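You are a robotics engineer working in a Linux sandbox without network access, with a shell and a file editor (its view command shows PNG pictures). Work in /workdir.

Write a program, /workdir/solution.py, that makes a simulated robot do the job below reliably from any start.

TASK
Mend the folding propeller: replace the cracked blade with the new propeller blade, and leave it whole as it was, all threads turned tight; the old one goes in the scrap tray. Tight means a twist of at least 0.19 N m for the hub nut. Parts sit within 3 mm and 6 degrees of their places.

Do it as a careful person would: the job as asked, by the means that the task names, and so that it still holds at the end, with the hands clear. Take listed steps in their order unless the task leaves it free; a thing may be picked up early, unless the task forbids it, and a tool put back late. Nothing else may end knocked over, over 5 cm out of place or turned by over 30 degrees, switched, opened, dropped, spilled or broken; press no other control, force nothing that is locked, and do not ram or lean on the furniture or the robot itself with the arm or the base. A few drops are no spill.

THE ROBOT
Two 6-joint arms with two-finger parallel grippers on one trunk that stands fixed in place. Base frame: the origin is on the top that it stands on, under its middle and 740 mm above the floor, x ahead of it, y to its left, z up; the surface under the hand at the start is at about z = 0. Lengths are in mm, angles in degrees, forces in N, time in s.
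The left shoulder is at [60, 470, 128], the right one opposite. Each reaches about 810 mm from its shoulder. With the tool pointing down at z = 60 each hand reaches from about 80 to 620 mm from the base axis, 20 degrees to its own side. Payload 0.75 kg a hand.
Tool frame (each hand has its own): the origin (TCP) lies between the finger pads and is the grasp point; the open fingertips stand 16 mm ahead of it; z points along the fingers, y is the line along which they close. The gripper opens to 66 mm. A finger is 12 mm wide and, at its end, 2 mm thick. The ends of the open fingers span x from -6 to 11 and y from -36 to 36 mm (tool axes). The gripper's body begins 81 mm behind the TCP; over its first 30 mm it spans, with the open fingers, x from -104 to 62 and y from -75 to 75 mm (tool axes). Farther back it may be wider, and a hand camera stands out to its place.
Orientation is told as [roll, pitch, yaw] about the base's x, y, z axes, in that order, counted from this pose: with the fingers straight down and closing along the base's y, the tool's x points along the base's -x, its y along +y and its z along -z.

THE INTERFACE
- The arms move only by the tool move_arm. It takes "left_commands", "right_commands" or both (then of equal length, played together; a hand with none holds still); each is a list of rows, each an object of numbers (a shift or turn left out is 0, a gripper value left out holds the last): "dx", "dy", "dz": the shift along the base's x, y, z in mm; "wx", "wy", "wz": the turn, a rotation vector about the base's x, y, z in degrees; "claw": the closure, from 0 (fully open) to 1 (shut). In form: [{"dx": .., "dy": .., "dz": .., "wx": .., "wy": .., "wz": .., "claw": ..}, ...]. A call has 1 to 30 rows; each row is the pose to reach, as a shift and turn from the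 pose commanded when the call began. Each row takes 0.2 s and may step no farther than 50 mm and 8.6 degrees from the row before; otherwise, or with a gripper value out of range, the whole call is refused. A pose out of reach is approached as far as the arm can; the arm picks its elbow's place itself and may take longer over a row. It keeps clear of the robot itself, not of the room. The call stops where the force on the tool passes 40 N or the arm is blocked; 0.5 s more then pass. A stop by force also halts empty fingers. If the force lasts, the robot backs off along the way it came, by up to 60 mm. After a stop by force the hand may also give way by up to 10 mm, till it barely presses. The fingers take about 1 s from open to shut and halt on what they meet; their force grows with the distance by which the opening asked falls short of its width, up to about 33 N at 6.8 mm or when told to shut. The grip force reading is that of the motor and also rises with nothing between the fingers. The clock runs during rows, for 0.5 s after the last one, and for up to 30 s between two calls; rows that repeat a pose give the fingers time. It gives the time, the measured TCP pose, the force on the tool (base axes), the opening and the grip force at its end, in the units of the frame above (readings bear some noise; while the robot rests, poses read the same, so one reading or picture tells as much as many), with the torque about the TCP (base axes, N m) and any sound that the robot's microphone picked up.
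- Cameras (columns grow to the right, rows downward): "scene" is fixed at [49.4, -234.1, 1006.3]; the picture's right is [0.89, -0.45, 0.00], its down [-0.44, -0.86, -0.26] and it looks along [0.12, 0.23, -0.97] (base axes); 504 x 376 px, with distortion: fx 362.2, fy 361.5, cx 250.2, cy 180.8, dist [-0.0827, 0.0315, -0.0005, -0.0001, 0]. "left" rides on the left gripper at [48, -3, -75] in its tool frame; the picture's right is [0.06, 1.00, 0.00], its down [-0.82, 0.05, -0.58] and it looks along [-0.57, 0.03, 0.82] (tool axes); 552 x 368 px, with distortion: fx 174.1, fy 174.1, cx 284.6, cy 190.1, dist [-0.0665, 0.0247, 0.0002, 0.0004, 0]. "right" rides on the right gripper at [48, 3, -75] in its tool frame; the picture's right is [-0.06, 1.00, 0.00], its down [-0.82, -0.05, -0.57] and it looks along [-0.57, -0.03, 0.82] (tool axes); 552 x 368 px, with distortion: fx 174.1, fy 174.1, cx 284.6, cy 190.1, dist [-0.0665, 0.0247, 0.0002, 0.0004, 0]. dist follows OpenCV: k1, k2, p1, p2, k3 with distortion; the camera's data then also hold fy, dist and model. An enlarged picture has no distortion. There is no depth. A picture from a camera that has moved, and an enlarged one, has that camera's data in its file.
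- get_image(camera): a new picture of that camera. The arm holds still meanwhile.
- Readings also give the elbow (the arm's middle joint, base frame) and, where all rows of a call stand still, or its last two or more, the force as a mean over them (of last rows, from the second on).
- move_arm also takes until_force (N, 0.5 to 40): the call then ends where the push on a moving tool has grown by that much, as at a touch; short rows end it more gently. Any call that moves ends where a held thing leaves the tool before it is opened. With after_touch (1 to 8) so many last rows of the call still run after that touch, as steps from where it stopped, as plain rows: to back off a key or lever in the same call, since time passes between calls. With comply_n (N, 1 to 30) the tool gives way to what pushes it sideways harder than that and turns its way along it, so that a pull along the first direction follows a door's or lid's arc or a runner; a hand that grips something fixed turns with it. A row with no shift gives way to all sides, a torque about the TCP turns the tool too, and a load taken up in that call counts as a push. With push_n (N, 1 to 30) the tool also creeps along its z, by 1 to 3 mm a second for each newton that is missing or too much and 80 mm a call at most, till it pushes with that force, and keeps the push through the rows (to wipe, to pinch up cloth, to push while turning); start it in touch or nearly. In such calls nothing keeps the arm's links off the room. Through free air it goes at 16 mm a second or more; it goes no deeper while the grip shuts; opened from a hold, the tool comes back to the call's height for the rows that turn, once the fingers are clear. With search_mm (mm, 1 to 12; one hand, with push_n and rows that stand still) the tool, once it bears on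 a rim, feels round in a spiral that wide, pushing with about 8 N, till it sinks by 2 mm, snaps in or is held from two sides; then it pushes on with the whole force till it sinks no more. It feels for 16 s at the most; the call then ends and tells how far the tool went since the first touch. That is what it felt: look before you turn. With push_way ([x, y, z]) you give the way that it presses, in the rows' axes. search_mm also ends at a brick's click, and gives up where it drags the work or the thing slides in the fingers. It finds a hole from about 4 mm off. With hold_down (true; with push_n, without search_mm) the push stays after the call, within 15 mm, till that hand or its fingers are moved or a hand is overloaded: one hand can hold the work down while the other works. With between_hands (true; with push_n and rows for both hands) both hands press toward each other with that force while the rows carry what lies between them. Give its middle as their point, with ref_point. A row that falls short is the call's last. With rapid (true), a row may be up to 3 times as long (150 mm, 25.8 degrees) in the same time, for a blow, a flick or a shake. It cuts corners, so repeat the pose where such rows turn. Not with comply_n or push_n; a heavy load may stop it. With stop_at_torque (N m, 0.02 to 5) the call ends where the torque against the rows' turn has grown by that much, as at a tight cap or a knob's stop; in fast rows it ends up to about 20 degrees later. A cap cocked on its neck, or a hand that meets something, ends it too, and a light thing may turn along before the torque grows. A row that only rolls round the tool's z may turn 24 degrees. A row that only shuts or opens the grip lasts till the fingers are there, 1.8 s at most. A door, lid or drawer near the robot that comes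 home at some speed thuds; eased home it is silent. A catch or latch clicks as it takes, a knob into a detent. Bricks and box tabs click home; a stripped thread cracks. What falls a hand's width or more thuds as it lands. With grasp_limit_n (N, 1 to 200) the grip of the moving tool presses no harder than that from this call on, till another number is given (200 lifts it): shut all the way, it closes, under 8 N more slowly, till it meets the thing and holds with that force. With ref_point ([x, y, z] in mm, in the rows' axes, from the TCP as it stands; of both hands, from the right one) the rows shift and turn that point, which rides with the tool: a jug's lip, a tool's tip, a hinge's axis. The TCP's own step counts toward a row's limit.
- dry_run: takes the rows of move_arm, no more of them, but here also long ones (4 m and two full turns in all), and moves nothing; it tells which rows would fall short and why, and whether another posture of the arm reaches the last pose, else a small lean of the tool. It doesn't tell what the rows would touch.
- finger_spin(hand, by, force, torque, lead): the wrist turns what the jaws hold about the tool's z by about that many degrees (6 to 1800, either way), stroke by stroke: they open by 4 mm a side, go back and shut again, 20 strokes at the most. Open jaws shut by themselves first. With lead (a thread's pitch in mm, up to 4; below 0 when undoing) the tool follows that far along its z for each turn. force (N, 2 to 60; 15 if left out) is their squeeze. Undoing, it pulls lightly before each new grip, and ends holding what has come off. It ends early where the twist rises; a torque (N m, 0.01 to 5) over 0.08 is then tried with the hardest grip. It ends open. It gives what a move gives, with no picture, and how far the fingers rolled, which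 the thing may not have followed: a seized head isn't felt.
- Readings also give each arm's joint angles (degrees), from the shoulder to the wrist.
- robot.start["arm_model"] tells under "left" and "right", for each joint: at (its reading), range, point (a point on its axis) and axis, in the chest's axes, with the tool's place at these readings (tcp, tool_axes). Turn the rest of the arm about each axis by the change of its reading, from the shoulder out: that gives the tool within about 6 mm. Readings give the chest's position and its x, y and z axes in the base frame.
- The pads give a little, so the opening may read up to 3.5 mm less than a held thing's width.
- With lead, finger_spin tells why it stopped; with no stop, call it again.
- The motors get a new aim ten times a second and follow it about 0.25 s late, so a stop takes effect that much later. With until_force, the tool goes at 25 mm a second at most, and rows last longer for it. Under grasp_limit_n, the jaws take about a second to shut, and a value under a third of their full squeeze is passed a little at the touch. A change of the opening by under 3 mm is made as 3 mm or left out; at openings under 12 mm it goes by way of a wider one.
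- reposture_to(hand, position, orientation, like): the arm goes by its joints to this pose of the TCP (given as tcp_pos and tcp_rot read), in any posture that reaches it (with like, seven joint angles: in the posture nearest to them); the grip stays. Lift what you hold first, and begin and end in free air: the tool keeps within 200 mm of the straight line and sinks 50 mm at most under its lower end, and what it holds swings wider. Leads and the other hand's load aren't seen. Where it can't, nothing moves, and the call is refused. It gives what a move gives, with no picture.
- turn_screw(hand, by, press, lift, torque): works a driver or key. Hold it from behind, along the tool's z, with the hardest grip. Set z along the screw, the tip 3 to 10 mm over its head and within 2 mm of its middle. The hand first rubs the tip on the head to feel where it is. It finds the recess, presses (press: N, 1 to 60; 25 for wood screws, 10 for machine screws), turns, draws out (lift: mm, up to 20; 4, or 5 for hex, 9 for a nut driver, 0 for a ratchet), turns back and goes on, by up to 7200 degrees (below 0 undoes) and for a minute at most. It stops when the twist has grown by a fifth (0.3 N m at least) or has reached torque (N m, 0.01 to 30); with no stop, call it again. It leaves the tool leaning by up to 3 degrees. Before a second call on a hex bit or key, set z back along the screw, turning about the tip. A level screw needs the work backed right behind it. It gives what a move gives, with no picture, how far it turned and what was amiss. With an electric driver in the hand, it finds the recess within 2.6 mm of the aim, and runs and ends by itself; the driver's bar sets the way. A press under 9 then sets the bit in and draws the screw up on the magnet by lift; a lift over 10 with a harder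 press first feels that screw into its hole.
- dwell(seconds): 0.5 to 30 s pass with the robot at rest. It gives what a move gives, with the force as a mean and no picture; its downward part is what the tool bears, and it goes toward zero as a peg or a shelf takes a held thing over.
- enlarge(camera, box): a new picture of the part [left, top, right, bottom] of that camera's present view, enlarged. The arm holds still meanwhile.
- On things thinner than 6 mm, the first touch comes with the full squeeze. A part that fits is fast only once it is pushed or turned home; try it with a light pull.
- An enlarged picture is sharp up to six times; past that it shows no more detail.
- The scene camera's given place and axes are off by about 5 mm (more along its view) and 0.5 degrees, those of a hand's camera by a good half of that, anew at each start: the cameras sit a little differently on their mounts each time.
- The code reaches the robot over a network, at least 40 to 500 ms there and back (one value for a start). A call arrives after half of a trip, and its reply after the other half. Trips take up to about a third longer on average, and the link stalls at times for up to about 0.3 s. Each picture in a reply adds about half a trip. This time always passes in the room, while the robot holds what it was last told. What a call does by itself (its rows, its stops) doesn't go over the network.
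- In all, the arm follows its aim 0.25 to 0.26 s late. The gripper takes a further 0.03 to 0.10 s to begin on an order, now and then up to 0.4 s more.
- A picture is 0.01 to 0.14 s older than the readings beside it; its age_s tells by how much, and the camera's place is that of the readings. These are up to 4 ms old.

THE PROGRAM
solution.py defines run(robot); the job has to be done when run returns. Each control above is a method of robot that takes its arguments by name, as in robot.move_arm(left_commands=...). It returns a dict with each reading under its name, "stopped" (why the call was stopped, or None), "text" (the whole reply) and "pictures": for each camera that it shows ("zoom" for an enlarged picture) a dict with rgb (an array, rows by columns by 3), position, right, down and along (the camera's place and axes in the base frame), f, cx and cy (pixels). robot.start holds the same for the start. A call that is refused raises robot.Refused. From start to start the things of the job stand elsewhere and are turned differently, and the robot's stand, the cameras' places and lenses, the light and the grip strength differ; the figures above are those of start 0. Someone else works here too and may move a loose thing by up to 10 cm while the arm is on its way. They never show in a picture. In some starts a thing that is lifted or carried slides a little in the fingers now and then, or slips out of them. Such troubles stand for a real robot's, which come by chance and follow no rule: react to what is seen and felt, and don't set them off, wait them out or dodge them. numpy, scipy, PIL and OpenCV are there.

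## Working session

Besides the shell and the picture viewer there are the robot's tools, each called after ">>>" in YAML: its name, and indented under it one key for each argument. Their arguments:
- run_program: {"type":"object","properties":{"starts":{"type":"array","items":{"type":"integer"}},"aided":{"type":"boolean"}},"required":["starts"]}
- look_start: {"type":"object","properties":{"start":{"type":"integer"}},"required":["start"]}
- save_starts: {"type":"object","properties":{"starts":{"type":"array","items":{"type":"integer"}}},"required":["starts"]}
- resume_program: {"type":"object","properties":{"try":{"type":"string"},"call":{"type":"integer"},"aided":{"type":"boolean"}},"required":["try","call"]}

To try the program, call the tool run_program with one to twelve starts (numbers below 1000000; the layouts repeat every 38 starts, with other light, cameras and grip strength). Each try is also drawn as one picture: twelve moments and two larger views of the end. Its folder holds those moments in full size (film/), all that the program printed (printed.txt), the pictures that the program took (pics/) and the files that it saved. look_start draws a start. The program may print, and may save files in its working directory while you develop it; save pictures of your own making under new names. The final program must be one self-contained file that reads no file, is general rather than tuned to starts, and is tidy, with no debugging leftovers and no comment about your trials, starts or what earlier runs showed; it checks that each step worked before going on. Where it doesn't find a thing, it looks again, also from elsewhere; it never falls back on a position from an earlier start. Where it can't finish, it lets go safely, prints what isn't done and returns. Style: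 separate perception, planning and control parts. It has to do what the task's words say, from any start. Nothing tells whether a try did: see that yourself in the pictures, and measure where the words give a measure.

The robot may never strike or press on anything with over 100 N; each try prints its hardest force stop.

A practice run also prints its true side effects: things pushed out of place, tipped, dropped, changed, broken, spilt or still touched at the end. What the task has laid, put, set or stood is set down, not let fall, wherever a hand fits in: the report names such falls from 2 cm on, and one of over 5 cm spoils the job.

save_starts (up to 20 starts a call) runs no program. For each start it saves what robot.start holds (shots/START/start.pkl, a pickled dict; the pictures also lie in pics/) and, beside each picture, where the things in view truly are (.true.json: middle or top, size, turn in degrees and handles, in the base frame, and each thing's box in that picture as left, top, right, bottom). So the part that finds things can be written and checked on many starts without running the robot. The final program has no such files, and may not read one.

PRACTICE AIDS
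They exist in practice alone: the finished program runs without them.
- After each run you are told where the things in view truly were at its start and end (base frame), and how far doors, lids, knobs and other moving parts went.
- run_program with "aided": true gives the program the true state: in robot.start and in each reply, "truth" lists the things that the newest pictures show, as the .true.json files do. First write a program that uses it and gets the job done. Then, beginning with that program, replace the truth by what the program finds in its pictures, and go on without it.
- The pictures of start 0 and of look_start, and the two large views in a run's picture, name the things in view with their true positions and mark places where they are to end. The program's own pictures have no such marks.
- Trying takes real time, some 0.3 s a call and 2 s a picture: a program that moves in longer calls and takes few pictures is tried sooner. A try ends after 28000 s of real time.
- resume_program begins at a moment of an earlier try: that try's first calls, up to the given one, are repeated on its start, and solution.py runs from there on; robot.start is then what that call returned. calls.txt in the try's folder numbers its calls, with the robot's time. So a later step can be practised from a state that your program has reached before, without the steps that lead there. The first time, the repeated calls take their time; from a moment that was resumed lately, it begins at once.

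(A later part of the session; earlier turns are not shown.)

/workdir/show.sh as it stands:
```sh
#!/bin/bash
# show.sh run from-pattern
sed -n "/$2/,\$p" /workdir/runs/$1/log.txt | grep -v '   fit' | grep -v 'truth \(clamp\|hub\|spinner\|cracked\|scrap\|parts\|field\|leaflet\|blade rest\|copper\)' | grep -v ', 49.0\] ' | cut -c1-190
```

>>> run_program:
  starts: [20,21,22,23,24,25,26,27,29,30,31,32]
  aided: true

```text
start 20: the program ran to its end; ended at 830 s after 573 calls; force stops 0; side effects: none; picture: runs/047_start20/film.png
truly, at the start (base frame, mm): propeller blade middle [187.0, 342.0, 28.0], turned 17.0 degrees; propeller blade middle [215.0, 153.0, 49.0], turned 90.0 degrees; clamp bar middle [215.0, 50.0, 57.0], turned -90.0 degrees; spinner middle [215.0, 50.0, 85.0], turned -90.0 degrees; cracked blade middle [215.0, -53.0, 49.0], turned -90.0 degrees; scrap tray top [219.0, -286.0, 4.0], turned -105.0 degrees; leaflet middle [468.0, 44.0, 133.0], turned -104.0 degrees; blade rest middle [185.0, 342.0, 12.0], turned -73.0 degrees; parts bin middle [550.0, 390.0, 30.0], turned -90.0 degrees; scrap tray middle [219.0, -286.0, 14.0], turned -105.0 degrees; field case middle [570.0, -380.0, 38.0], turned -90.0 degrees; copper link middle [-20.0, -150.0, 8.0], turned -90.0 degrees
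truly, at the end (base frame, mm): propeller blade middle [215.0, -53.0, 49.0], turned -90.0 degrees; propeller blade middle [215.0, 153.0, 49.0], turned 90.0 degrees; clamp bar middle [215.0, 50.0, 57.0], turned -90.0 degrees; spinner middle [215.0, 50.0, 85.0], turned -108.0 degrees; cracked blade middle [222.0, -281.0, 8.0], turned -15.0 degrees; scrap tray top [219.0, -286.0, 4.0], turned -105.0 degrees; blade rest middle [185.0, 342.0, 12.0], turned -73.0 degrees; parts bin middle [550.0, 390.0, 30.0], turned -90.0 degrees; parts bin middle [550.0, 560.0, 30.0], turned -90.0 degrees; scrap tray middle [219.0, -286.0, 14.0], turned -105.0 degrees; field case middle [570.0, -380.0, 38.0], turned -90.0 degrees
Could not take the spinner off: the held thing left the tool.
Could not fit the clamp bar: the held thing left the tool.
Could not fit the clamp bar: the left arm did not get there: stopped in row 11 (left hand): the held thing left the tool; the commanded pose is now the measured one.
The propeller is mended.

start 21: the program ran to its end; ended at 1007 s after 553 calls; force stops 0; side effects: none; picture: runs/047_start21/film.png
truly, at the start (base frame, mm): propeller blade middle [201.0, 331.0, 28.0], turned 24.0 degrees; propeller blade middle [165.0, 103.0, 49.0], turned 90.0 degrees; clamp bar middle [165.0, 0.0, 57.0], turned -90.0 degrees; spinner middle [165.0, 0.0, 85.0], turned -90.0 degrees; cracked blade middle [165.0, -103.0, 49.0], turned -90.0 degrees; scrap tray top [169.0, -260.0, 4.0], turned -78.0 degrees; leaflet middle [434.0, 3.0, 133.0], turned -82.0 degrees; blade rest middle [199.0, 331.0, 12.0], turned -66.0 degrees; scrap tray middle [169.0, -260.0, 14.0], turned -78.0 degrees; parts bin middle [500.0, 340.0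, 30.0], turned -90.0 degrees
truly, at the end (base frame, mm): propeller blade middle [165.0, -103.0, 49.0], turned -90.0 degrees; propeller blade middle [165.0, 103.0, 49.0], turned 90.0 degrees; clamp bar middle [165.0, 0.0, 57.0], turned -91.0 degrees; spinner middle [165.0, 0.0, 85.0], turned -64.0 degrees; cracked blade middle [169.0, -255.0, 8.0], turned -169.0 degrees; scrap tray top [169.0, -260.0, 4.0], turned -78.0 degrees; field case middle [520.0, -430.0, 38.0], turned -90.0 degrees; parts bin middle [500.0, 510.0, 30.0], turned -90.0 degrees; blade rest middle [199.0, 331.0, 12.0], turned -66.0 degrees; parts bin middle [500.0, 340.0, 30.0], turned -90.0 degrees; scrap tray middle [169.0, -260.0, 14.0], turned -78.0 degrees
Could not take the spinner off: the held thing left the tool.
Could not fit the new blade: the held thing left the tool.
The propeller is mended.

start 22: the program ran to its end; ended at 934 s after 585 calls; force stops 0; side effects: none; picture: runs/047_start22/film.png
truly, at the start (base frame, mm): propeller blade middle [167.0, 231.0, 28.0], turned -15.0 degrees; propeller blade middle [215.0, 53.0, 49.0], turned 90.0 degrees; clamp bar middle [215.0, -50.0, 57.0], turned -90.0 degrees; spinner middle [215.0, -50.0, 85.0], turned -90.0 degrees; cracked blade middle [215.0, -153.0, 49.0], turned -90.0 degrees; scrap tray top [295.0, -371.0, 4.0], turned -61.0 degrees; leaflet middle [574.0, -17.0, 133.0], turned -101.0 degrees; scrap tray middle [295.0, -371.0, 14.0], turned -61.0 degrees; blade rest middle [165.0, 232.0, 12.0], turned -105.0 degrees; parts bin middle [550.0, 290.0, 30.0], turned -90.0 degrees; copper link middle [-20.0, -250.0, 8.0], turned -90.0 degrees
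truly, at the end (base frame, mm): propeller blade middle [215.0, -153.0, 49.0], turned -90.0 degrees; propeller blade middle [215.0, 53.0, 49.0], turned 90.0 degrees; clamp bar middle [215.0, -50.0, 57.0], turned -90.0 degrees; hub nut middle [215.0, -50.0, 69.0], turned 126.0 degrees; spinner middle [239.0, -93.0, 25.0], turned -92.0 degrees; cracked blade middle [293.0, -369.0, 8.0], turned -151.0 degrees; scrap tray top [295.0, -371.0, 4.0], turned -61.0 degrees; scrap tray middle [295.0, -371.0, 14.0], turned -61.0 degrees; parts bin middle [550.0, 460.0, 30.0], turned -90.0 degrees; field case middle [570.0, -480.0, 38.0], turned -90.0 degrees; parts bin middle [550.0, 290.0, 30.0], turned -90.0 degrees; blade rest middle [165.0, 232.0, 12.0], turned -105.0 degrees
Could not take the hub nut off: the held thing left the tool.
Could not press the spinner on: the held thing left the tool.
Looking further: the spinner is not where it was.
Could not press the spinner on: the spinner is not to be seen.
Looking further: the spinner is not where it was.
Could not press the spinner on: the spinner is not to be seen.
Looking further: the spinner is not where it was.
Could not press the spinner on: the spinner is not to be seen.
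Looking further: the spinner is not where it was.
Could not press the spinner on: the spinner is not to be seen.
Looking further: the spinner is not where it was.
Could not press the spinner on: the spinner is not to be seen.
Looking further: the spinner is not where it was.
Could not press the spinner on: the spinner is not to be seen.
Not done: press the spinner on.

start 23: the program ran to its end; ended at 1139 s after 737 calls; force stops 0; side effects: none; picture: runs/047_start23/film.png
truly, at the start (base frame, mm): propeller blade middle [210.0, 275.0, 28.0], turned 34.0 degrees; propeller blade middle [165.0, 103.0, 49.0], turned 90.0 degrees; clamp bar middle [165.0, 0.0, 57.0], turned -90.0 degrees; spinner middle [165.0, 0.0, 85.0], turned -90.0 degrees; cracked blade middle [165.0, -103.0, 49.0], turned -90.0 degrees; scrap tray top [151.0, -243.0, 4.0], turned -64.0 degrees; leaflet middle [517.0, 24.0, 133.0], turned -82.0 degrees; blade rest middle [208.0, 274.0, 12.0], turned -56.0 degrees; scrap tray middle [151.0, -243.0, 14.0], turned -64.0 degrees; parts bin middle [500.0, 340.0, 30.0], turned -90.0 degrees; field case middle [520.0, -430.0, 38.0], turned -90.0 degrees
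truly, at the end (base frame, mm): propeller blade middle [165.0, -102.0, 49.0], turned -90.0 degrees; propeller blade middle [165.0, 103.0, 49.0], turned 90.0 degrees; clamp bar middle [166.0, 0.0, 57.0], turned -90.0 degrees; spinner middle [165.0, 0.0, 85.0], turned -93.0 degrees; cracked blade middle [152.0, -237.0, 8.0], turned -154.0 degrees; scrap tray top [151.0, -243.0, 4.0], turned -64.0 degrees; parts bin middle [500.0, 510.0, 30.0], turned -90.0 degrees; field case middle [520.0, -430.0, 38.0], turned -90.0 degrees; parts bin middle [500.0, 340.0, 30.0], turned -90.0 degrees; blade rest middle [208.0, 274.0, 12.0], turned -56.0 degrees; scrap tray middle [151.0, -243.0, 14.0], turned -64.0 degrees
Could not take the hub nut off: the held thing left the tool.
Could not fit the new blade: the held thing left the tool.
The propeller is mended.

start 24: the program ran to its end; ended at 732 s after 551 calls; force stops 0; side effects: none; picture: runs/047_start24/film.png
truly, at the start (base frame, mm): propeller blade middle [227.0, 340.0, 28.0], turned 38.0 degrees; propeller blade middle [215.0, 153.0, 49.0], turned 90.0 degrees; clamp bar middle [215.0, 50.0, 57.0], turned -90.0 degrees; spinner middle [215.0, 50.0, 85.0], turned -90.0 degrees; cracked blade middle [215.0, -53.0, 49.0], turned -90.0 degrees; scrap tray top [202.0, -266.0, 4.0], turned -118.0 degrees; leaflet middle [554.0, 74.0, 133.0], turned -80.0 degrees; scrap tray middle [202.0, -266.0, 14.0], turned -118.0 degrees; blade rest middle [225.0, 339.0, 12.0], turned -52.0 degrees; field case middle [570.0, -380.0, 38.0], turned -90.0 degrees; parts bin middle [550.0, 390.0, 30.0], turned -90.0 degrees; copper link middle [-20.0, -150.0, 8.0], turned -90.0 degrees
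truly, at the end (base frame, mm): propeller blade middle [215.0, -53.0, 49.0], turned -90.0 degrees; propeller blade middle [215.0, 153.0, 49.0], turned 90.0 degrees; clamp bar middle [215.0, 49.0, 57.0], turned -90.0 degrees; spinner middle [215.0, 50.0, 85.0], turned -75.0 degrees; cracked blade middle [205.0, -261.0, 8.0], turned -30.0 degrees; scrap tray top [202.0, -265.0, 4.0], turned -119.0 degrees; blade rest middle [225.0, 339.0, 12.0], turned -52.0 degrees; parts bin middle [550.0, 390.0, 30.0], turned -90.0 degrees; field case middle [570.0, -380.0, 38.0], turned -90.0 degrees; scrap tray middle [202.0, -265.0, 14.0], turned -119.0 degrees
Could not take the clamp bar off: the held thing left the tool.
Could not take the clamp bar off: the left arm did not get there: stopped in row 12 (left hand): the held thing left the tool; the commanded pose is now the measured one.
Could not start the hub nut: the held thing left the tool.
The propeller is mended.

start 25: the program ran to its end; ended at 1238 s after 750 calls; force stops 0; side effects: none; picture: runs/047_start25/film.png
truly, at the start (base frame, mm): propeller blade middle [163.0, 308.0, 28.0], turned 24.0 degrees; propeller blade middle [215.0, 103.0, 49.0], turned 90.0 degrees; clamp bar middle [215.0, 0.0, 57.0], turned -90.0 degrees; spinner middle [215.0, 0.0, 85.0], turned -90.0 degrees; cracked blade middle [215.0, -103.0, 49.0], turned -90.0 degrees; scrap tray top [202.0, -215.0, 4.0], turned -97.0 degrees; leaflet middle [558.0, 12.0, 133.0], turned -100.0 degrees; scrap tray middle [202.0, -215.0, 14.0], turned -97.0 degrees; blade rest middle [161.0, 308.0, 12.0], turned -66.0 degrees; copper link middle [-20.0, -200.0, 8.0], turned -90.0 degrees
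truly, at the end (base frame, mm): propeller blade middle [215.0, -103.0, 49.0], turned -90.0 degrees; propeller blade middle [215.0, 103.0, 49.0], turned 90.0 degrees; clamp bar middle [216.0, -1.0, 57.0], turned -90.0 degrees; spinner middle [215.0, 0.0, 85.0], turned -105.0 degrees; cracked blade middle [197.0, -216.0, 8.0], turned -7.0 degrees; scrap tray top [202.0, -216.0, 4.0], turned -97.0 degrees; field case middle [570.0, -430.0, 38.0], turned -90.0 degrees; parts bin middle [550.0, 510.0, 30.0], turned -90.0 degrees; parts bin middle [550.0, 340.0, 30.0], turned -90.0 degrees; blade rest middle [161.0, 308.0, 12.0], turned -66.0 degrees; scrap tray middle [202.0, -216.0, 14.0], turned -97.0 degrees
Could not take the clamp bar off: the held thing left the tool.
Could not fit the new blade: the held thing left the tool.
Could not fit the new blade: the left arm did not get there: out of reach.
Could not fit the new blade: the right arm did not get there: out of reach.
While backing away: reposture_to was refused: it found no way there; nothing moved.
The propeller is mended.

start 26: the program ran to its end; ended at 810 s after 587 calls; force stops 0; side effects: none; picture: runs/047_start26/film.png
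truly, at the start (base frame, mm): propeller blade middle [247.0, 288.0, 28.0], turned 3.0 degrees; propeller blade middle [215.0, 153.0, 49.0], turned 90.0 degrees; clamp bar middle [215.0, 50.0, 57.0], turned -90.0 degrees; spinner middle [215.0, 50.0, 85.0], turned -90.0 degrees; cracked blade middle [215.0, -53.0, 49.0], turned -90.0 degrees; scrap tray top [305.0, -289.0, 4.0], turned -84.0 degrees; leaflet middle [514.0, 40.0, 133.0], turned -83.0 degrees; blade rest middle [245.0, 288.0, 12.0], turned -87.0 degrees; scrap tray middle [305.0, -289.0, 14.0], turned -84.0 degrees; parts bin middle [550.0, 390.0, 30.0], turned -90.0 degrees; field case middle [570.0, -380.0, 38.0], turned -90.0 degrees; copper link middle [-20.0, -150.0, 8.0], turned -90.0 degrees
truly, at the end (base frame, mm): propeller blade middle [215.0, -53.0, 49.0], turned -90.0 degrees; propeller blade middle [215.0, 153.0, 49.0], turned 90.0 degrees; clamp bar middle [215.0, 50.0, 57.0], turned 90.0 degrees; spinner middle [215.0, 50.0, 85.0], turned -90.0 degrees; cracked blade middle [300.0, -286.0, 8.0], turned -175.0 degrees; scrap tray top [306.0, -289.0, 4.0], turned -84.0 degrees; scrap tray middle [306.0, -289.0, 14.0], turned -84.0 degrees; parts bin middle [550.0, 390.0, 30.0], turned -90.0 degrees; parts bin middle [550.0, 560.0, 30.0], turned -90.0 degrees; blade rest middle [245.0, 288.0, 12.0], turned -87.0 degrees; field case middle [570.0, -380.0, 38.0], turned -90.0 degrees
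Could not put the cracked blade in the scrap tray: the held thing left the tool.
Could not fit the clamp bar: the held thing left the tool.
Could not start the hub nut: the hub nut is not where it was.
The propeller is mended.

start 27: the program ran to its end; ended at 957 s after 828 calls; force stops 1, the hardest at 40 N; side effects: none; picture: runs/047_start27/film.png
truly, at the start (base frame, mm): propeller blade middle [277.0, 382.0, 28.0], turned 5.0 degrees; propeller blade middle [215.0, 153.0, 49.0], turned 90.0 degrees; clamp bar middle [215.0, 50.0, 57.0], turned -90.0 degrees; spinner middle [215.0, 50.0, 85.0], turned -90.0 degrees; cracked blade middle [215.0, -53.0, 49.0], turned -90.0 degrees; scrap tray top [305.0, -270.0, 4.0], turned -82.0 degrees; leaflet middle [431.0, 50.0, 133.0], turned -102.0 degrees; blade rest middle [275.0, 382.0, 12.0], turned -85.0 degrees; scrap tray middle [305.0, -270.0, 14.0], turned -82.0 degrees; parts bin middle [550.0, 390.0, 30.0], turned -90.0 degrees; field case middle [570.0, -380.0, 38.0], turned -90.0 degrees; copper link middle [-20.0, -150.0, 8.0], turned -90.0 degrees; parts bin middle [550.0, 560.0, 30.0], turned -90.0 degrees
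truly, at the end (base frame, mm): propeller blade middle [215.0, -53.0, 49.0], turned -90.0 degrees; propeller blade middle [215.0, 153.0, 49.0], turned 90.0 degrees; clamp bar middle [215.0, 50.0, 58.0], turned -90.0 degrees; hub nut middle [215.0, 50.0, 70.0], turned -137.0 degrees; spinner middle [127.0, 151.0, 23.0], turned -90.0 degrees; cracked blade middle [309.0, -263.0, 8.0], turned 8.0 degrees; scrap tray top [305.0, -270.0, 4.0], turned -82.0 degrees; blade rest middle [275.0, 382.0, 12.0], turned -85.0 degrees; scrap tray middle [305.0, -270.0, 14.0], turned -82.0 degrees; parts bin middle [550.0, 390.0, 30.0], turned -90.0 degrees; parts bin middle [550.0, 560.0, 30.0], turned -90.0 degrees; field case middle [570.0, -380.0, 38.0], turned -90.0 degrees
Could not put the cracked blade in the scrap tray: the held thing left the tool.
Could not put the cracked blade in the scrap tray: the right arm did not get there: stopped in row 5 (right hand): the force on the tool passed its limit at 40 N (the readings are from after the stop); the commanded pose is now the measured one.
Could not start the hub nut: the held thing left the tool.
Could not start the hub nut: the hub nut is not on its seat.
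Could not start the hub nut: the hub nut is not on its seat.
Could not start the hub nut: the hub nut is not on its seat.
Could not start the hub nut: the hub nut is not on its seat.
Could not start the hub nut: the hub nut is not on its seat.
Could not start the hub nut: the hub nut is not on its seat.
Not done: start the hub nut; turn the hub nut tight; press the spinner on.

start 29: the program ran to its end; ended at 962 s after 655 calls; force stops 0; side effects: none; picture: runs/047_start29/film.png
truly, at the start (base frame, mm): propeller blade middle [146.0, 313.0, 28.0], turned 16.0 degrees; propeller blade middle [165.0, 153.0, 49.0], turned 90.0 degrees; clamp bar middle [165.0, 50.0, 57.0], turned -90.0 degrees; spinner middle [165.0, 50.0, 85.0], turned -90.0 degrees; cracked blade middle [165.0, -53.0, 49.0], turned -90.0 degrees; scrap tray top [245.0, -279.0, 4.0], turned -115.0 degrees; leaflet middle [514.0, 61.0, 133.0], turned -79.0 degrees; scrap tray middle [245.0, -279.0, 14.0], turned -115.0 degrees; blade rest middle [145.0, 313.0, 12.0], turned -74.0 degrees; parts bin middle [500.0, 390.0, 30.0], turned -90.0 degrees; field case middle [520.0, -380.0, 38.0], turned -90.0 degrees; parts bin middle [500.0, 560.0, 30.0], turned -90.0 degrees
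truly, at the end (base frame, mm): propeller blade middle [165.0, -53.0, 49.0], turned -90.0 degrees; propeller blade middle [165.0, 153.0, 49.0], turned 90.0 degrees; clamp bar middle [165.0, 50.0, 57.0], turned -91.0 degrees; spinner middle [165.0, 50.0, 85.0], turned -27.0 degrees; cracked blade middle [255.0, -277.0, 6.0], turned -25.0 degrees; scrap tray top [245.0, -279.0, 4.0], turned -115.0 degrees; field case middle [520.0, -380.0, 38.0], turned -90.0 degrees; parts bin middle [500.0, 390.0, 30.0], turned -90.0 degrees; parts bin middle [500.0, 560.0, 30.0], turned -90.0 degrees; scrap tray middle [245.0, -279.0, 14.0], turned -115.0 degrees; blade rest middle [145.0, 313.0, 12.0], turned -74.0 degrees
Could not put the cracked blade in the scrap tray: the held thing left the tool.
Could not press the spinner on: the held thing left the tool.
Looking further: the spinner is not where it was.
The propeller is mended.

start 30: the program ran to its end; ended at 891 s after 607 calls; force stops 0; side effects: none; picture: runs/047_start30/film.png
truly, at the start (base frame, mm): propeller blade middle [135.0, 251.0, 28.0], turned -5.0 degrees; propeller blade middle [165.0, 103.0, 49.0], turned 90.0 degrees; clamp bar middle [165.0, 0.0, 57.0], turned -90.0 degrees; spinner middle [165.0, 0.0, 85.0], turned -90.0 degrees; cracked blade middle [165.0, -103.0, 49.0], turned -90.0 degrees; scrap tray top [185.0, -233.0, 4.0], turned -71.0 degrees; leaflet middle [460.0, -9.0, 133.0], turned -91.0 degrees; scrap tray middle [185.0, -233.0, 14.0], turned -71.0 degrees; blade rest middle [133.0, 251.0, 12.0], turned -95.0 degrees; parts bin middle [500.0, 340.0, 30.0], turned -90.0 degrees; field case middle [520.0, -430.0, 38.0], turned -90.0 degrees
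truly, at the end (base frame, mm): propeller blade middle [165.0, -103.0, 49.0], turned -90.0 degrees; propeller blade middle [165.0, 103.0, 49.0], turned 90.0 degrees; clamp bar middle [165.0, 0.0, 57.0], turned -90.0 degrees; spinner middle [165.0, 0.0, 85.0], turned 106.0 degrees; cracked blade middle [182.0, -231.0, 8.0], turned -162.0 degrees; scrap tray top [185.0, -233.0, 4.0], turned -71.0 degrees; parts bin middle [500.0, 510.0, 30.0], turned -90.0 degrees; field case middle [520.0, -430.0, 38.0], turned -90.0 degrees; parts bin middle [500.0, 340.0, 30.0], turned -90.0 degrees; scrap tray middle [185.0, -233.0, 14.0], turned -71.0 degrees; blade rest middle [133.0, 251.0, 12.0], turned -95.0 degrees
Could not take the spinner off: the held thing left the tool.
Could not start the hub nut: the held thing left the tool.
The propeller is mended.

start 31: the program ran to its end; ended at 446 s after 218 calls; force stops 0; side effects: none; picture: runs/047_start31/film.png
truly, at the start (base frame, mm): propeller blade middle [300.0, 375.0, 28.0], turned -26.0 degrees; propeller blade middle [215.0, 153.0, 49.0], turned 90.0 degrees; clamp bar middle [215.0, 50.0, 57.0], turned -90.0 degrees; spinner middle [215.0, 50.0, 85.0], turned -90.0 degrees; cracked blade middle [215.0, -53.0, 49.0], turned -90.0 degrees; scrap tray top [249.0, -296.0, 4.0], turned -98.0 degrees; leaflet middle [427.0, 45.0, 133.0], turned -86.0 degrees; blade rest middle [298.0, 375.0, 12.0], turned -116.0 degrees; parts bin middle [550.0, 390.0, 30.0], turned -90.0 degrees; scrap tray middle [249.0, -296.0, 14.0], turned -98.0 degrees; parts bin middle [550.0, 560.0, 30.0], turned -90.0 degrees
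truly, at the end (base frame, mm): propeller blade middle [300.0, 375.0, 28.0], turned -26.0 degrees; propeller blade middle [215.0, 153.0, 49.0], turned 90.0 degrees; clamp bar middle [215.0, 50.0, 58.0], turned -90.0 degrees; hub nut middle [186.0, 99.0, 16.0], turned -17.0 degrees; spinner middle [127.0, 127.0, 23.0], turned -90.0 degrees; cracked blade middle [215.0, -53.0, 49.0], turned -90.0 degrees; scrap tray top [249.0, -296.0, 4.0], turned -98.0 degrees; blade rest middle [298.0, 375.0, 12.0], turned -116.0 degrees; scrap tray middle [249.0, -296.0, 14.0], turned -98.0 degrees; parts bin middle [550.0, 390.0, 30.0], turned -90.0 degrees; field case middle [570.0, -380.0, 38.0], turned -90.0 degrees; parts bin middle [550.0, 560.0, 30.0], turned -90.0 degrees
Could not take the hub nut off: the held thing left the tool.
Looking further: the hub nut is not where it was.
Could not take the hub nut off: the hub nut is not to be seen.
Looking further: the hub nut is not where it was.
Could not take the hub nut off: the hub nut is not to be seen.
Looking further: the hub nut is not where it was.
Could not take the hub nut off: the hub nut is not to be seen.
Looking further: the hub nut is not where it was.
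Could not take the hub nut off: the hub nut is not where it was.
Looking further: the hub nut is not where it was.
Could not take the hub nut off: the hub nut is not to be seen.
Looking further: the hub nut is not where it was.
Could not take the hub nut off: the hub nut is not to be seen.
Not done: take the hub nut off; take the clamp bar off; put the cracked blade in the scrap tray; fit the new blade; keep the good blade in its place; fit the clamp bar; start the hub nut; turn the hub nut tight; press the spinner on.

start 32: the program ran to its end; ended at 766 s after 564 calls; force stops 0; side effects: none; picture: runs/047_start32/film.png
truly, at the start (base frame, mm): propeller blade middle [277.0, 405.0, 28.0], turned 14.0 degrees; propeller blade middle [215.0, 203.0, 49.0], turned 90.0 degrees; clamp bar middle [215.0, 100.0, 57.0], turned -90.0 degrees; spinner middle [215.0, 100.0, 85.0], turned -90.0 degrees; cracked blade middle [215.0, -3.0, 49.0], turned -90.0 degrees; scrap tray top [196.0, -214.0, 4.0], turned -118.0 degrees; field case middle [570.0, -330.0, 38.0], turned -90.0 degrees; blade rest middle [275.0, 405.0, 12.0], turned -76.0 degrees; parts bin middle [550.0, 440.0, 30.0], turned -90.0 degrees; leaflet middle [525.0, 127.0, 133.0], turned -92.0 degrees; parts bin middle [550.0, 610.0, 30.0], turned -90.0 degrees; scrap tray middle [196.0, -214.0, 14.0], turned -118.0 degrees
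truly, at the end (base frame, mm): propeller blade middle [215.0, -3.0, 49.0], turned -90.0 degrees; propeller blade middle [215.0, 203.0, 49.0], turned 90.0 degrees; clamp bar middle [215.0, 101.0, 57.0], turned 90.0 degrees; spinner middle [215.0, 100.0, 85.0], turned 165.0 degrees; cracked blade middle [197.0, -212.0, 8.0], turned -28.0 degrees; scrap tray top [196.0, -214.0, 4.0], turned -118.0 degrees; blade rest middle [275.0, 405.0, 12.0], turned -76.0 degrees; parts bin middle [550.0, 440.0, 30.0], turned -90.0 degrees; parts bin middle [550.0, 610.0, 30.0], turned -90.0 degrees; field case middle [570.0, -330.0, 38.0], turned -90.0 degrees; scrap tray middle [196.0, -214.0, 14.0], turned -118.0 degrees; leaflet middle [525.0, 127.0, 133.0], turned -92.0 degrees
Could not take the clamp bar off: the held thing left the tool.
Looking further: the clamp bar is not where it was.
Could not press the spinner on: the held thing left the tool.
The propeller is mended.
```

```bash
cd /workdir; cat dev/slips.py; for d in runs/0{34,35,36,37,38,39,40,41,42,43,44,45,46}_*; do grep -H 'left the tool;\|not in the fingers' $d/printed.txt | sed 's/stopped in row/row/; s/: the held.*//; s/printed.txt:Could not//'; done; ls -d runs/0{34,35,36,37,38,39,40,41,42,43,44,45,46}_* | wc -l
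```

```text
import pickle,sys,glob,numpy as np
np.set_printoptions(precision=1,suppress=True,linewidth=200)
for D in sys.argv[1:]:
    R=pickle.load(open(f'/workdir/runs/{D}/rec.pkl','rb'))
    for n,(name,kw,r) in enumerate(R):
        if r.get('stopped') and 'left the tool' in r['stopped']:
            side='left' if 'left_commands' in kw else 'right'
            print(D,n,side)
            for m in range(n-9,n+1):
                nm,k,q=R[m]
                if f'{side}_tcp_pos' in q: print('   ',m,nm,len(k.get(side+'_commands',[])),np.array(q[side+'_tcp_pos']),q[side+'_gripper_width'],q['time'], k.get('grasp_limit_n',''))
runs/034_start45/ take the clamp bar off: the left arm did not get there: row 17 (left hand)
runs/034_start50/ fit the clamp bar: the left arm did not get there: row 5 (left hand)
runs/035_start77/ fit the new blade: the left arm did not get there: row 6 (left hand)
runs/035_start77/ fit the clamp bar: the left arm did not get there: row 8 (left hand)
runs/036_start91/ fit the clamp bar: the left arm did not get there: row 5 (left hand)
runs/037_start104/ fit the new blade: the left arm did not get there: row 1 (left hand)
runs/037_start96/ fit the clamp bar: the left arm did not get there: row 5 (left hand)
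runs/038_start111/ fit the new blade: the left arm did not get there: row 5 (left hand)
runs/038_start113/ fit the new blade: the left arm did not get there: row 1 (left hand)
runs/039_start111/ fit the new blade: the left arm did not get there: row 5 (left hand)
runs/040_start111/ fit the new blade: the left arm did not get there: row 5 (left hand)
runs/040_start111/ fit the new blade: the left arm did not get there: row 23 (left hand)
runs/041_start111/ fit the new blade: the left arm did not get there: row 5 (left hand)
runs/042_start111/ fit the new blade: the left arm did not get there: row 5 (left hand)
runs/043_start77/ fit the new blade: the left arm did not get there: row 6 (left hand)
runs/043_start77/ fit the new blade: the left arm did not get there: row 7 (left hand)
runs/044_start127/ take the clamp bar off: the left arm did not get there: row 15 (left hand)
runs/044_start129/ fit the new blade: the new blade is not in the fingers.
runs/045_start118/ take the clamp bar off: the left arm did not get there: row 6 (left hand)
runs/046_start130/ fit the clamp bar: the left arm did not get there: row 5 (left hand)
runs/046_start133/ fit the clamp bar: the left arm did not get there: row 5 (left hand)
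97
```

```bash
cd /workdir; ./show.sh 047_start27 '= start the hub nut' | head -70; grep 'truth \(hub\|clamp\)' runs/047_start27/log.txt | tail -32 | cut -c1-100
```

```text
#383 ===== start the hub nut 548.20
#383 grip hub nut left [ 1.   0.  19.5  0.   0.   0. ] [308.91 160.35  -0.96   0.82  -0.57 -90.2 ] 0.00
#386 find hub nut [0.91, 0.5, 0.47]
#390 close hub nut [309.69 160.51  -0.16   0.03   1.17 -90.2 ] [ 0.11 -0.08 -0.19  1.33  0.22  0.01] 0.89 326 [0.11 0.17 0.22 0.41 0.43 0.17]
#395 shut on hub nut left [309.21 159.35  19.26   0.06   1.37 -90.51] F [-0.7, 1.8, -0.3] T [-0.04, 0.05, 0.01] w 24.60 g 33.00 t 564.50
#398 load hub nut [ 0.83  0.18 19.9  -0.41 -0.32 -0.31] [ 0.14  0.18  0.46 -0.45 -0.12 -0.  ] 0.84 228 [0.21 0.07 0.23 0.29 0.4  0.15]
#399 DROP ('hub nut', 2, 'carry', 0.85) [231.93  61.34 114.64   0.1    0.46 -89.99]
#402 TROUBLE the held thing left the tool 573.50
#408 bearing [-0.33 -0.3   0.15 -0.12 -0.24  0.1 ] 0.89 736 [0.07 0.15 0.27 0.16 0.11 0.05]
#410 bearing [-0.98  0.27 -0.46 -0.11 -0.36  0.02] 0.85 1048 [0.05 0.1  0.13 0.14 0.07 0.04]
#410 seat hub nut (np.float64(62.0), np.float64(68.0), np.float64(74.0), np.float64(80.0)) [ 0.11 -0.2  77.89  0.34  0.17  0.  ] 0.04 14
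#413 find hub nut [0.91, 0.5, 0.49]
#413 grip hub nut left [ 1.   0.  19.5  0.   0.   0. ] [324.08 120.47   1.56  -0.35   0.01 -90.2 ] 11.64
#416 find hub nut [0.83, 0.45, 0.45]
#420 close hub nut [327.03 121.51  -5.14   0.25   1.21 -90.23] [-0.17 -2.32 -3.86 -2.73 -0.84 -0.02] 0.75 275 [0.12 0.18 0.24 0.5  0.5  0.16]
#428 shut on hub nut left [326.82 120.16  14.22  -0.06   0.85 -90.42] F [-5.5, 5.6, -0.1] T [-0.04, -0.14, 0.0] w 24.90 g 33.20 t 602.90
#431 load hub nut [ 0.21  0.23 19.69 -0.48 -0.83 -0.17] [-0.86  0.23  0.3  -0.17 -1.19  0.01] 0.64 180 [0.24 0.07 0.26 0.3  0.44 0.15]
#434    unsure [ 0.1  -0.15  0.04  0.27  0.15  0.  ] 0.30 0.89
#434 load hub nut [ 0.2   0.11 19.84 -0.37 -0.83 -0.17] [-0.   -0.12  0.16  0.1  -0.    0.  ] 0.31 84 [0.19 0.09 0.27 0.28 0.29 0.26]
#434 bearing [ 1.07 -0.04  0.22  0.14  0.4  -0.02] 0.81 730 [0.05 0.1  0.12 0.14 0.09 0.05]
#437    unsure [ 0.02  0.05 -0.06  0.    0.03 -0.  ] 0.26 0.89
#437 load hub nut [ 0.23  0.17 19.78 -0.44 -0.79 -0.17] [ 0.03  0.05 -0.07 -0.07  0.04 -0.  ] 0.26 72 [0.2  0.09 0.28 0.28 0.29 0.28]
#437 bearing [ 0.47  0.42 -0.15 -0.13 -0.05 -0.02] 0.79 691 [0.05 0.1  0.11 0.14 0.08 0.05]
#446    unsure [-0.48  0.03  0.6  -0.   -0.79  0.01] 0.29 0.76
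#446 load hub nut [ 0.23  0.2  19.83 -0.5  -0.78 -0.17] [-0.    0.03  0.05 -0.06  0.01 -0.  ] 0.28 76 [0.19 0.09 0.27 0.28 0.29 0.27]
#446 bearing [0.27 0.05 0.4  0.1  0.16 0.05] 0.79 671 [0.04 0.1  0.11 0.14 0.07 0.05]
#446 line up [ 0.42 -0.85  1.45 -0.36  0.37  0.15]
#454    unsure [-0.12 -0.05  0.15  0.11 -0.17  0.  ] 0.25 0.91
#454 load hub nut [ 0.18  0.21 19.9  -0.49 -0.8  -0.17] [-0.05  0.01  0.07  0.02 -0.02  0.  ] 0.25 68 [0.2  0.09 0.27 0.28 0.29 0.29]
#454 bearing [-0.58 -0.54 -0.06  0.1  -0.15 -0.07] 0.80 707 [0.05 0.1  0.11 0.14 0.09 0.05]
#454 line up [-0.81  1.85 -2.67  0.26  0.68  0.13]
#462    unsure [-0.1  -0.07  0.09  0.13 -0.18  0.  ] 0.23 0.86
#462 load hub nut [ 0.15  0.18 19.92 -0.47 -0.82 -0.17] [-0.03 -0.03  0.02  0.02 -0.02  0.  ] 0.24 67 [0.19 0.09 0.26 0.28 0.29 0.27]
#462 bearing [-0.59  0.09 -0.2  -0.13 -0.24  0.13] 0.81 693 [0.05 0.1  0.12 0.14 0.08 0.05]
#462 line up [ 1.49 -0.69 -0.31  0.11  0.61 -0.2 ]
#470    unsure [-0.3  -0.02  0.31  0.18 -0.56  0.01] 0.23 0.91
#470 load hub nut [ 0.14  0.19 19.91 -0.45 -0.85 -0.17] [-0.01  0.01 -0.02  0.02 -0.03  0.  ] 0.23 64 [0.2  0.09 0.29 0.28 0.29 0.3 ]
#470 bearing [ 0.1   0.06  0.    0.13  0.12 -0.11] 0.83 728 [0.05 0.1  0.11 0.13 0.08 0.05]
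#470 line up [ 0.45 -0.28 -0.61  0.64 -0.26  0.01]
#473    unsure [-0.33 -0.09  0.28  0.53 -0.79  0.02] 0.38 0.74
#473 load hub nut [ 0.25  0.18 19.69 -0.42 -0.85 -0.17] [ 0.11 -0.01 -0.22  0.03 -0.    0.  ] 0.39 108 [0.18 0.08 0.24 0.27 0.28 0.25]
#473 bearing [ 0.52 -0.    0.23 -0.03 -0.06  0.13] 0.79 652 [0.05 0.1  0.11 0.13 0.08 0.05]
#473 slid left [216.59  41.87  97.2   -0.33   1.04 -90.31] F [-2.7, 7.4, -0.4] T [-0.21, -0.15, -0.01] w 24.90 g 32.80 t 641.30
#473    miss [ 0.1  -0.44  8.48 -0.19  0.09 -0.07]
#474 pressed left [216.78  41.28  85.44  -0.36   0.93 -90.3 ] F [0.7, -2.6, 6.0] T [0.29, 0.01, 0.01] w 24.90 g 32.90 t 644.60
#474    miss [-0.08  0.19  3.35 -0.08  0.06 -0.07]
#479 bearing [-0.67 -0.09 -0.03 -0.08  0.05 -0.09] 0.79 938 [0.05 0.1  0.1  0.13 0.08 0.04]
#479 seat hub nut (69.1,) [-0.29 -0.07 58.48  0.22 -0.22 -0.  ] 0.69 251
#479 TROUBLE the hub nut is not on its seat 648.40
#486 bearing [ 0.2  -0.31  0.13  0.02  0.09 -0.05] 0.83 693 [0.07 0.15 0.26 0.16 0.12 0.05]
#488 bearing [-1.25  0.44 -0.29 -0.12 -0.43  0.02] 0.79 968 [0.05 0.1  0.13 0.14 0.07 0.04]
#488 seat hub nut (np.float64(62.0), np.float64(68.0), np.float64(74.0), np.float64(80.0)) [-0.4  -0.07 58.47  0.14 -0.44 -0.  ] 0.67 247
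#488 grip hub nut left [ 1.   0.  19.5  0.   0.   0. ] [216.76  42.04  62.     0.     0.   -90.2 ] 0.00
#491 bearing [ 1.31 -0.53  0.03  0.2   0.54 -0.02] 0.82 671 [0.06 0.15 0.25 0.16 0.12 0.05]
#494 bearing [-0.1   0.92 -0.79 -0.36 -0.24  0.07] 0.69 841 [0.04 0.09 0.1  0.12 0.07 0.04]
#500 shut on hub nut left [216.55  41.    80.17  -0.31  -0.1  -90.33] F [1.3, -3.2, -1.0] T [0.11, 0.11, -0.03] w 24.60 g 32.60 t 670.10
#501 lifted left [217.02  40.26 113.38  -0.15  -0.18 -90.19] F [-0.1, -0.5, -7.7] T [-0.28, -0.12, -0.01] w 24.60 g 33.00 t 673.10
#503    unsure [ 0.52 -0.    0.22 -0.02  0.03 -0.  ] 0.29 1.11
#503 load hub nut [ 1.57 -0.01 18.4  -0.3   0.11 -0.13] [ 0.51 -0.01  0.23  0.    0.01 -0.  ] 0.29 77 [0.21 0.09 0.37 0.3  0.3  0.71]
#503 bearing [ 0.07 -0.79  1.06  0.31  0.09 -0.  ] 0.83 735 [0.05 0.1  0.12 0.14 0.09 0.05]
#506    unsure [-0.08  0.2   4.43 -0.03  0.39 -0.  ] 0.27 0.85
#506 load hub nut [ 1.45  0.   18.7  -0.28  0.16 -0.13] [-0.12  0.01  0.31  0.02  0.05 -0.  ] 0.25 68 [0.23 0.09 0.42 0.3  0.3  0.72]
#506 bearing [-0.53  0.29 -0.38  0.1  -0.26 -0.19] 0.82 750 [0.05 0.11 0.12 0.15 0.08 0.05]
#509    unsure [ 0.06  0.02 -0.25 -0.08 -0.16  0.  ] 0.28 1.07
#509 load hub nut [ 1.55  0.   18.46 -0.29  0.16 -0.13] [ 0.1   0.   -0.25 -0.    0.   -0.  ] 0.28 74 [0.22 0.09 0.39 0.3  0.29 0.73]
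#509 bearing [ 0.61  0.15  0.04 -0.04  0.28  0.15] 0.79 692 [0.05 0.1  0.11 0.14 0.09 0.05]
#518    unsure [ 0.09 -0.01 -0.2  -0.07 -0.06  0.  ] 0.28 1.04
#518 load hub nut [ 1.65 -0.02 18.25 -0.29  0.17 -0.13] [ 0.1  -0.02 -0.21 -0.    0.01 -0.  ] 0.28 75 [0.21 0.09 0.35 0.3  0.29 0.68]
#518 bearing [-0.01 -0.05  0.12 -0.13  0.06  0.01] 0.76 654 [0.05 0.11 0.11 0.15 0.08 0.05]
#518 line up [-0.03 -1.33  1.2  -0.4   0.16 -0.13]
#624    truth hub nut [215.0, 49.0, 86.0] -133.00 180
#630    truth clamp bar [216.0, 50.0, 58.0] -90.00 0
#630    truth hub nut [215.0, 50.0, 70.0] -134.00 180
#652    truth hub nut [216.0, 49.0, 104.0] -135.00 180
#655    truth hub nut [216.0, 50.0, 112.0] -135.00 180
#658    truth hub nut [215.0, 50.0, 103.0] -135.00 180
#667    truth hub nut [215.0, 50.0, 103.0] -135.00 179
#675    truth hub nut [215.0, 50.0, 101.0] -135.00 179
#683    truth hub nut [215.0, 49.0, 102.0] -135.00 179
#691    truth hub nut [216.0, 50.0, 101.0] -135.00 180
#694    truth hub nut [214.0, 50.0, 92.0] -135.00 180
#698    truth hub nut [216.0, 50.0, 95.0] -135.00 180
#706    truth hub nut [216.0, 48.0, 95.0] -135.00 180
#714    truth hub nut [214.0, 48.0, 94.0] -135.00 179
#722    truth hub nut [214.0, 51.0, 94.0] -135.00 179
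#725    truth hub nut [215.0, 49.0, 87.0] -135.00 179
#731    truth clamp bar [216.0, 50.0, 58.0] -90.00 0
#731    truth hub nut [215.0, 50.0, 70.0] -136.00 180
#757    truth hub nut [216.0, 48.0, 103.0] -135.00 180
#760    truth hub nut [216.0, 49.0, 108.0] -135.00 180
#763    truth hub nut [216.0, 50.0, 104.0] -135.00 179
#768    truth hub nut [216.0, 50.0, 101.0] -135.00 180
#771    truth hub nut [215.0, 49.0, 90.0] -135.00 180
#777    truth clamp bar [215.0, 50.0, 58.0] -90.00 0
#777    truth hub nut [215.0, 50.0, 70.0] -135.00 180
#799    truth hub nut [216.0, 49.0, 102.0] -133.00 180
#802    truth hub nut [216.0, 50.0, 108.0] -133.00 180
#805    truth hub nut [216.0, 50.0, 98.0] -134.00 180
#814    truth hub nut [215.0, 49.0, 95.0] -134.00 180
#817    truth hub nut [215.0, 49.0, 86.0] -134.00 180
#823    truth clamp bar [215.0, 50.0, 58.0] -90.00 0
#823    truth hub nut [215.0, 50.0, 70.0] -137.00 180
```

```bash
cd /workdir; grep -H 'stopped in row.*left the tool' runs/*/printed.txt | sed 's/printed.txt:Could not//; s/: the \(left\|right\) arm.*//; s/runs\/[0-9]*_//' | sort -u | awk '{$1="";print}' | sort | uniq -c; ls runs | sed 's/.*_start//' | sort -un | wc -l; cat dev/slides.py
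```

```text
      8  fit the clamp bar
      5  fit the new blade
      4  put the cracked blade in the scrap tray
      8  take the clamp bar off
142
import sys,re,glob
import numpy as np
for d in sys.argv[1:]:
    last=None
    for l in open(d+'/log.txt'):
        if '=====' in l: step=l.split('=====')[1].strip()
        m=re.match(r'#(\d+) load ([a-z ]+) \[([^]]*)\] \[([^]]*)\] (\S+)',l)
        if m:
            g=np.array(m[4].split(),float)
            if np.abs(g[:3]).max()>2.0 or np.abs(g[3:]).max()>3: print(d,m[1],m[2],g,m[5],'|',step,'| after',last)
        if re.match(r'#\d+ (shut|lifted|slid|pressed|down|line|load|close)',l): last=l.split()[1]
```

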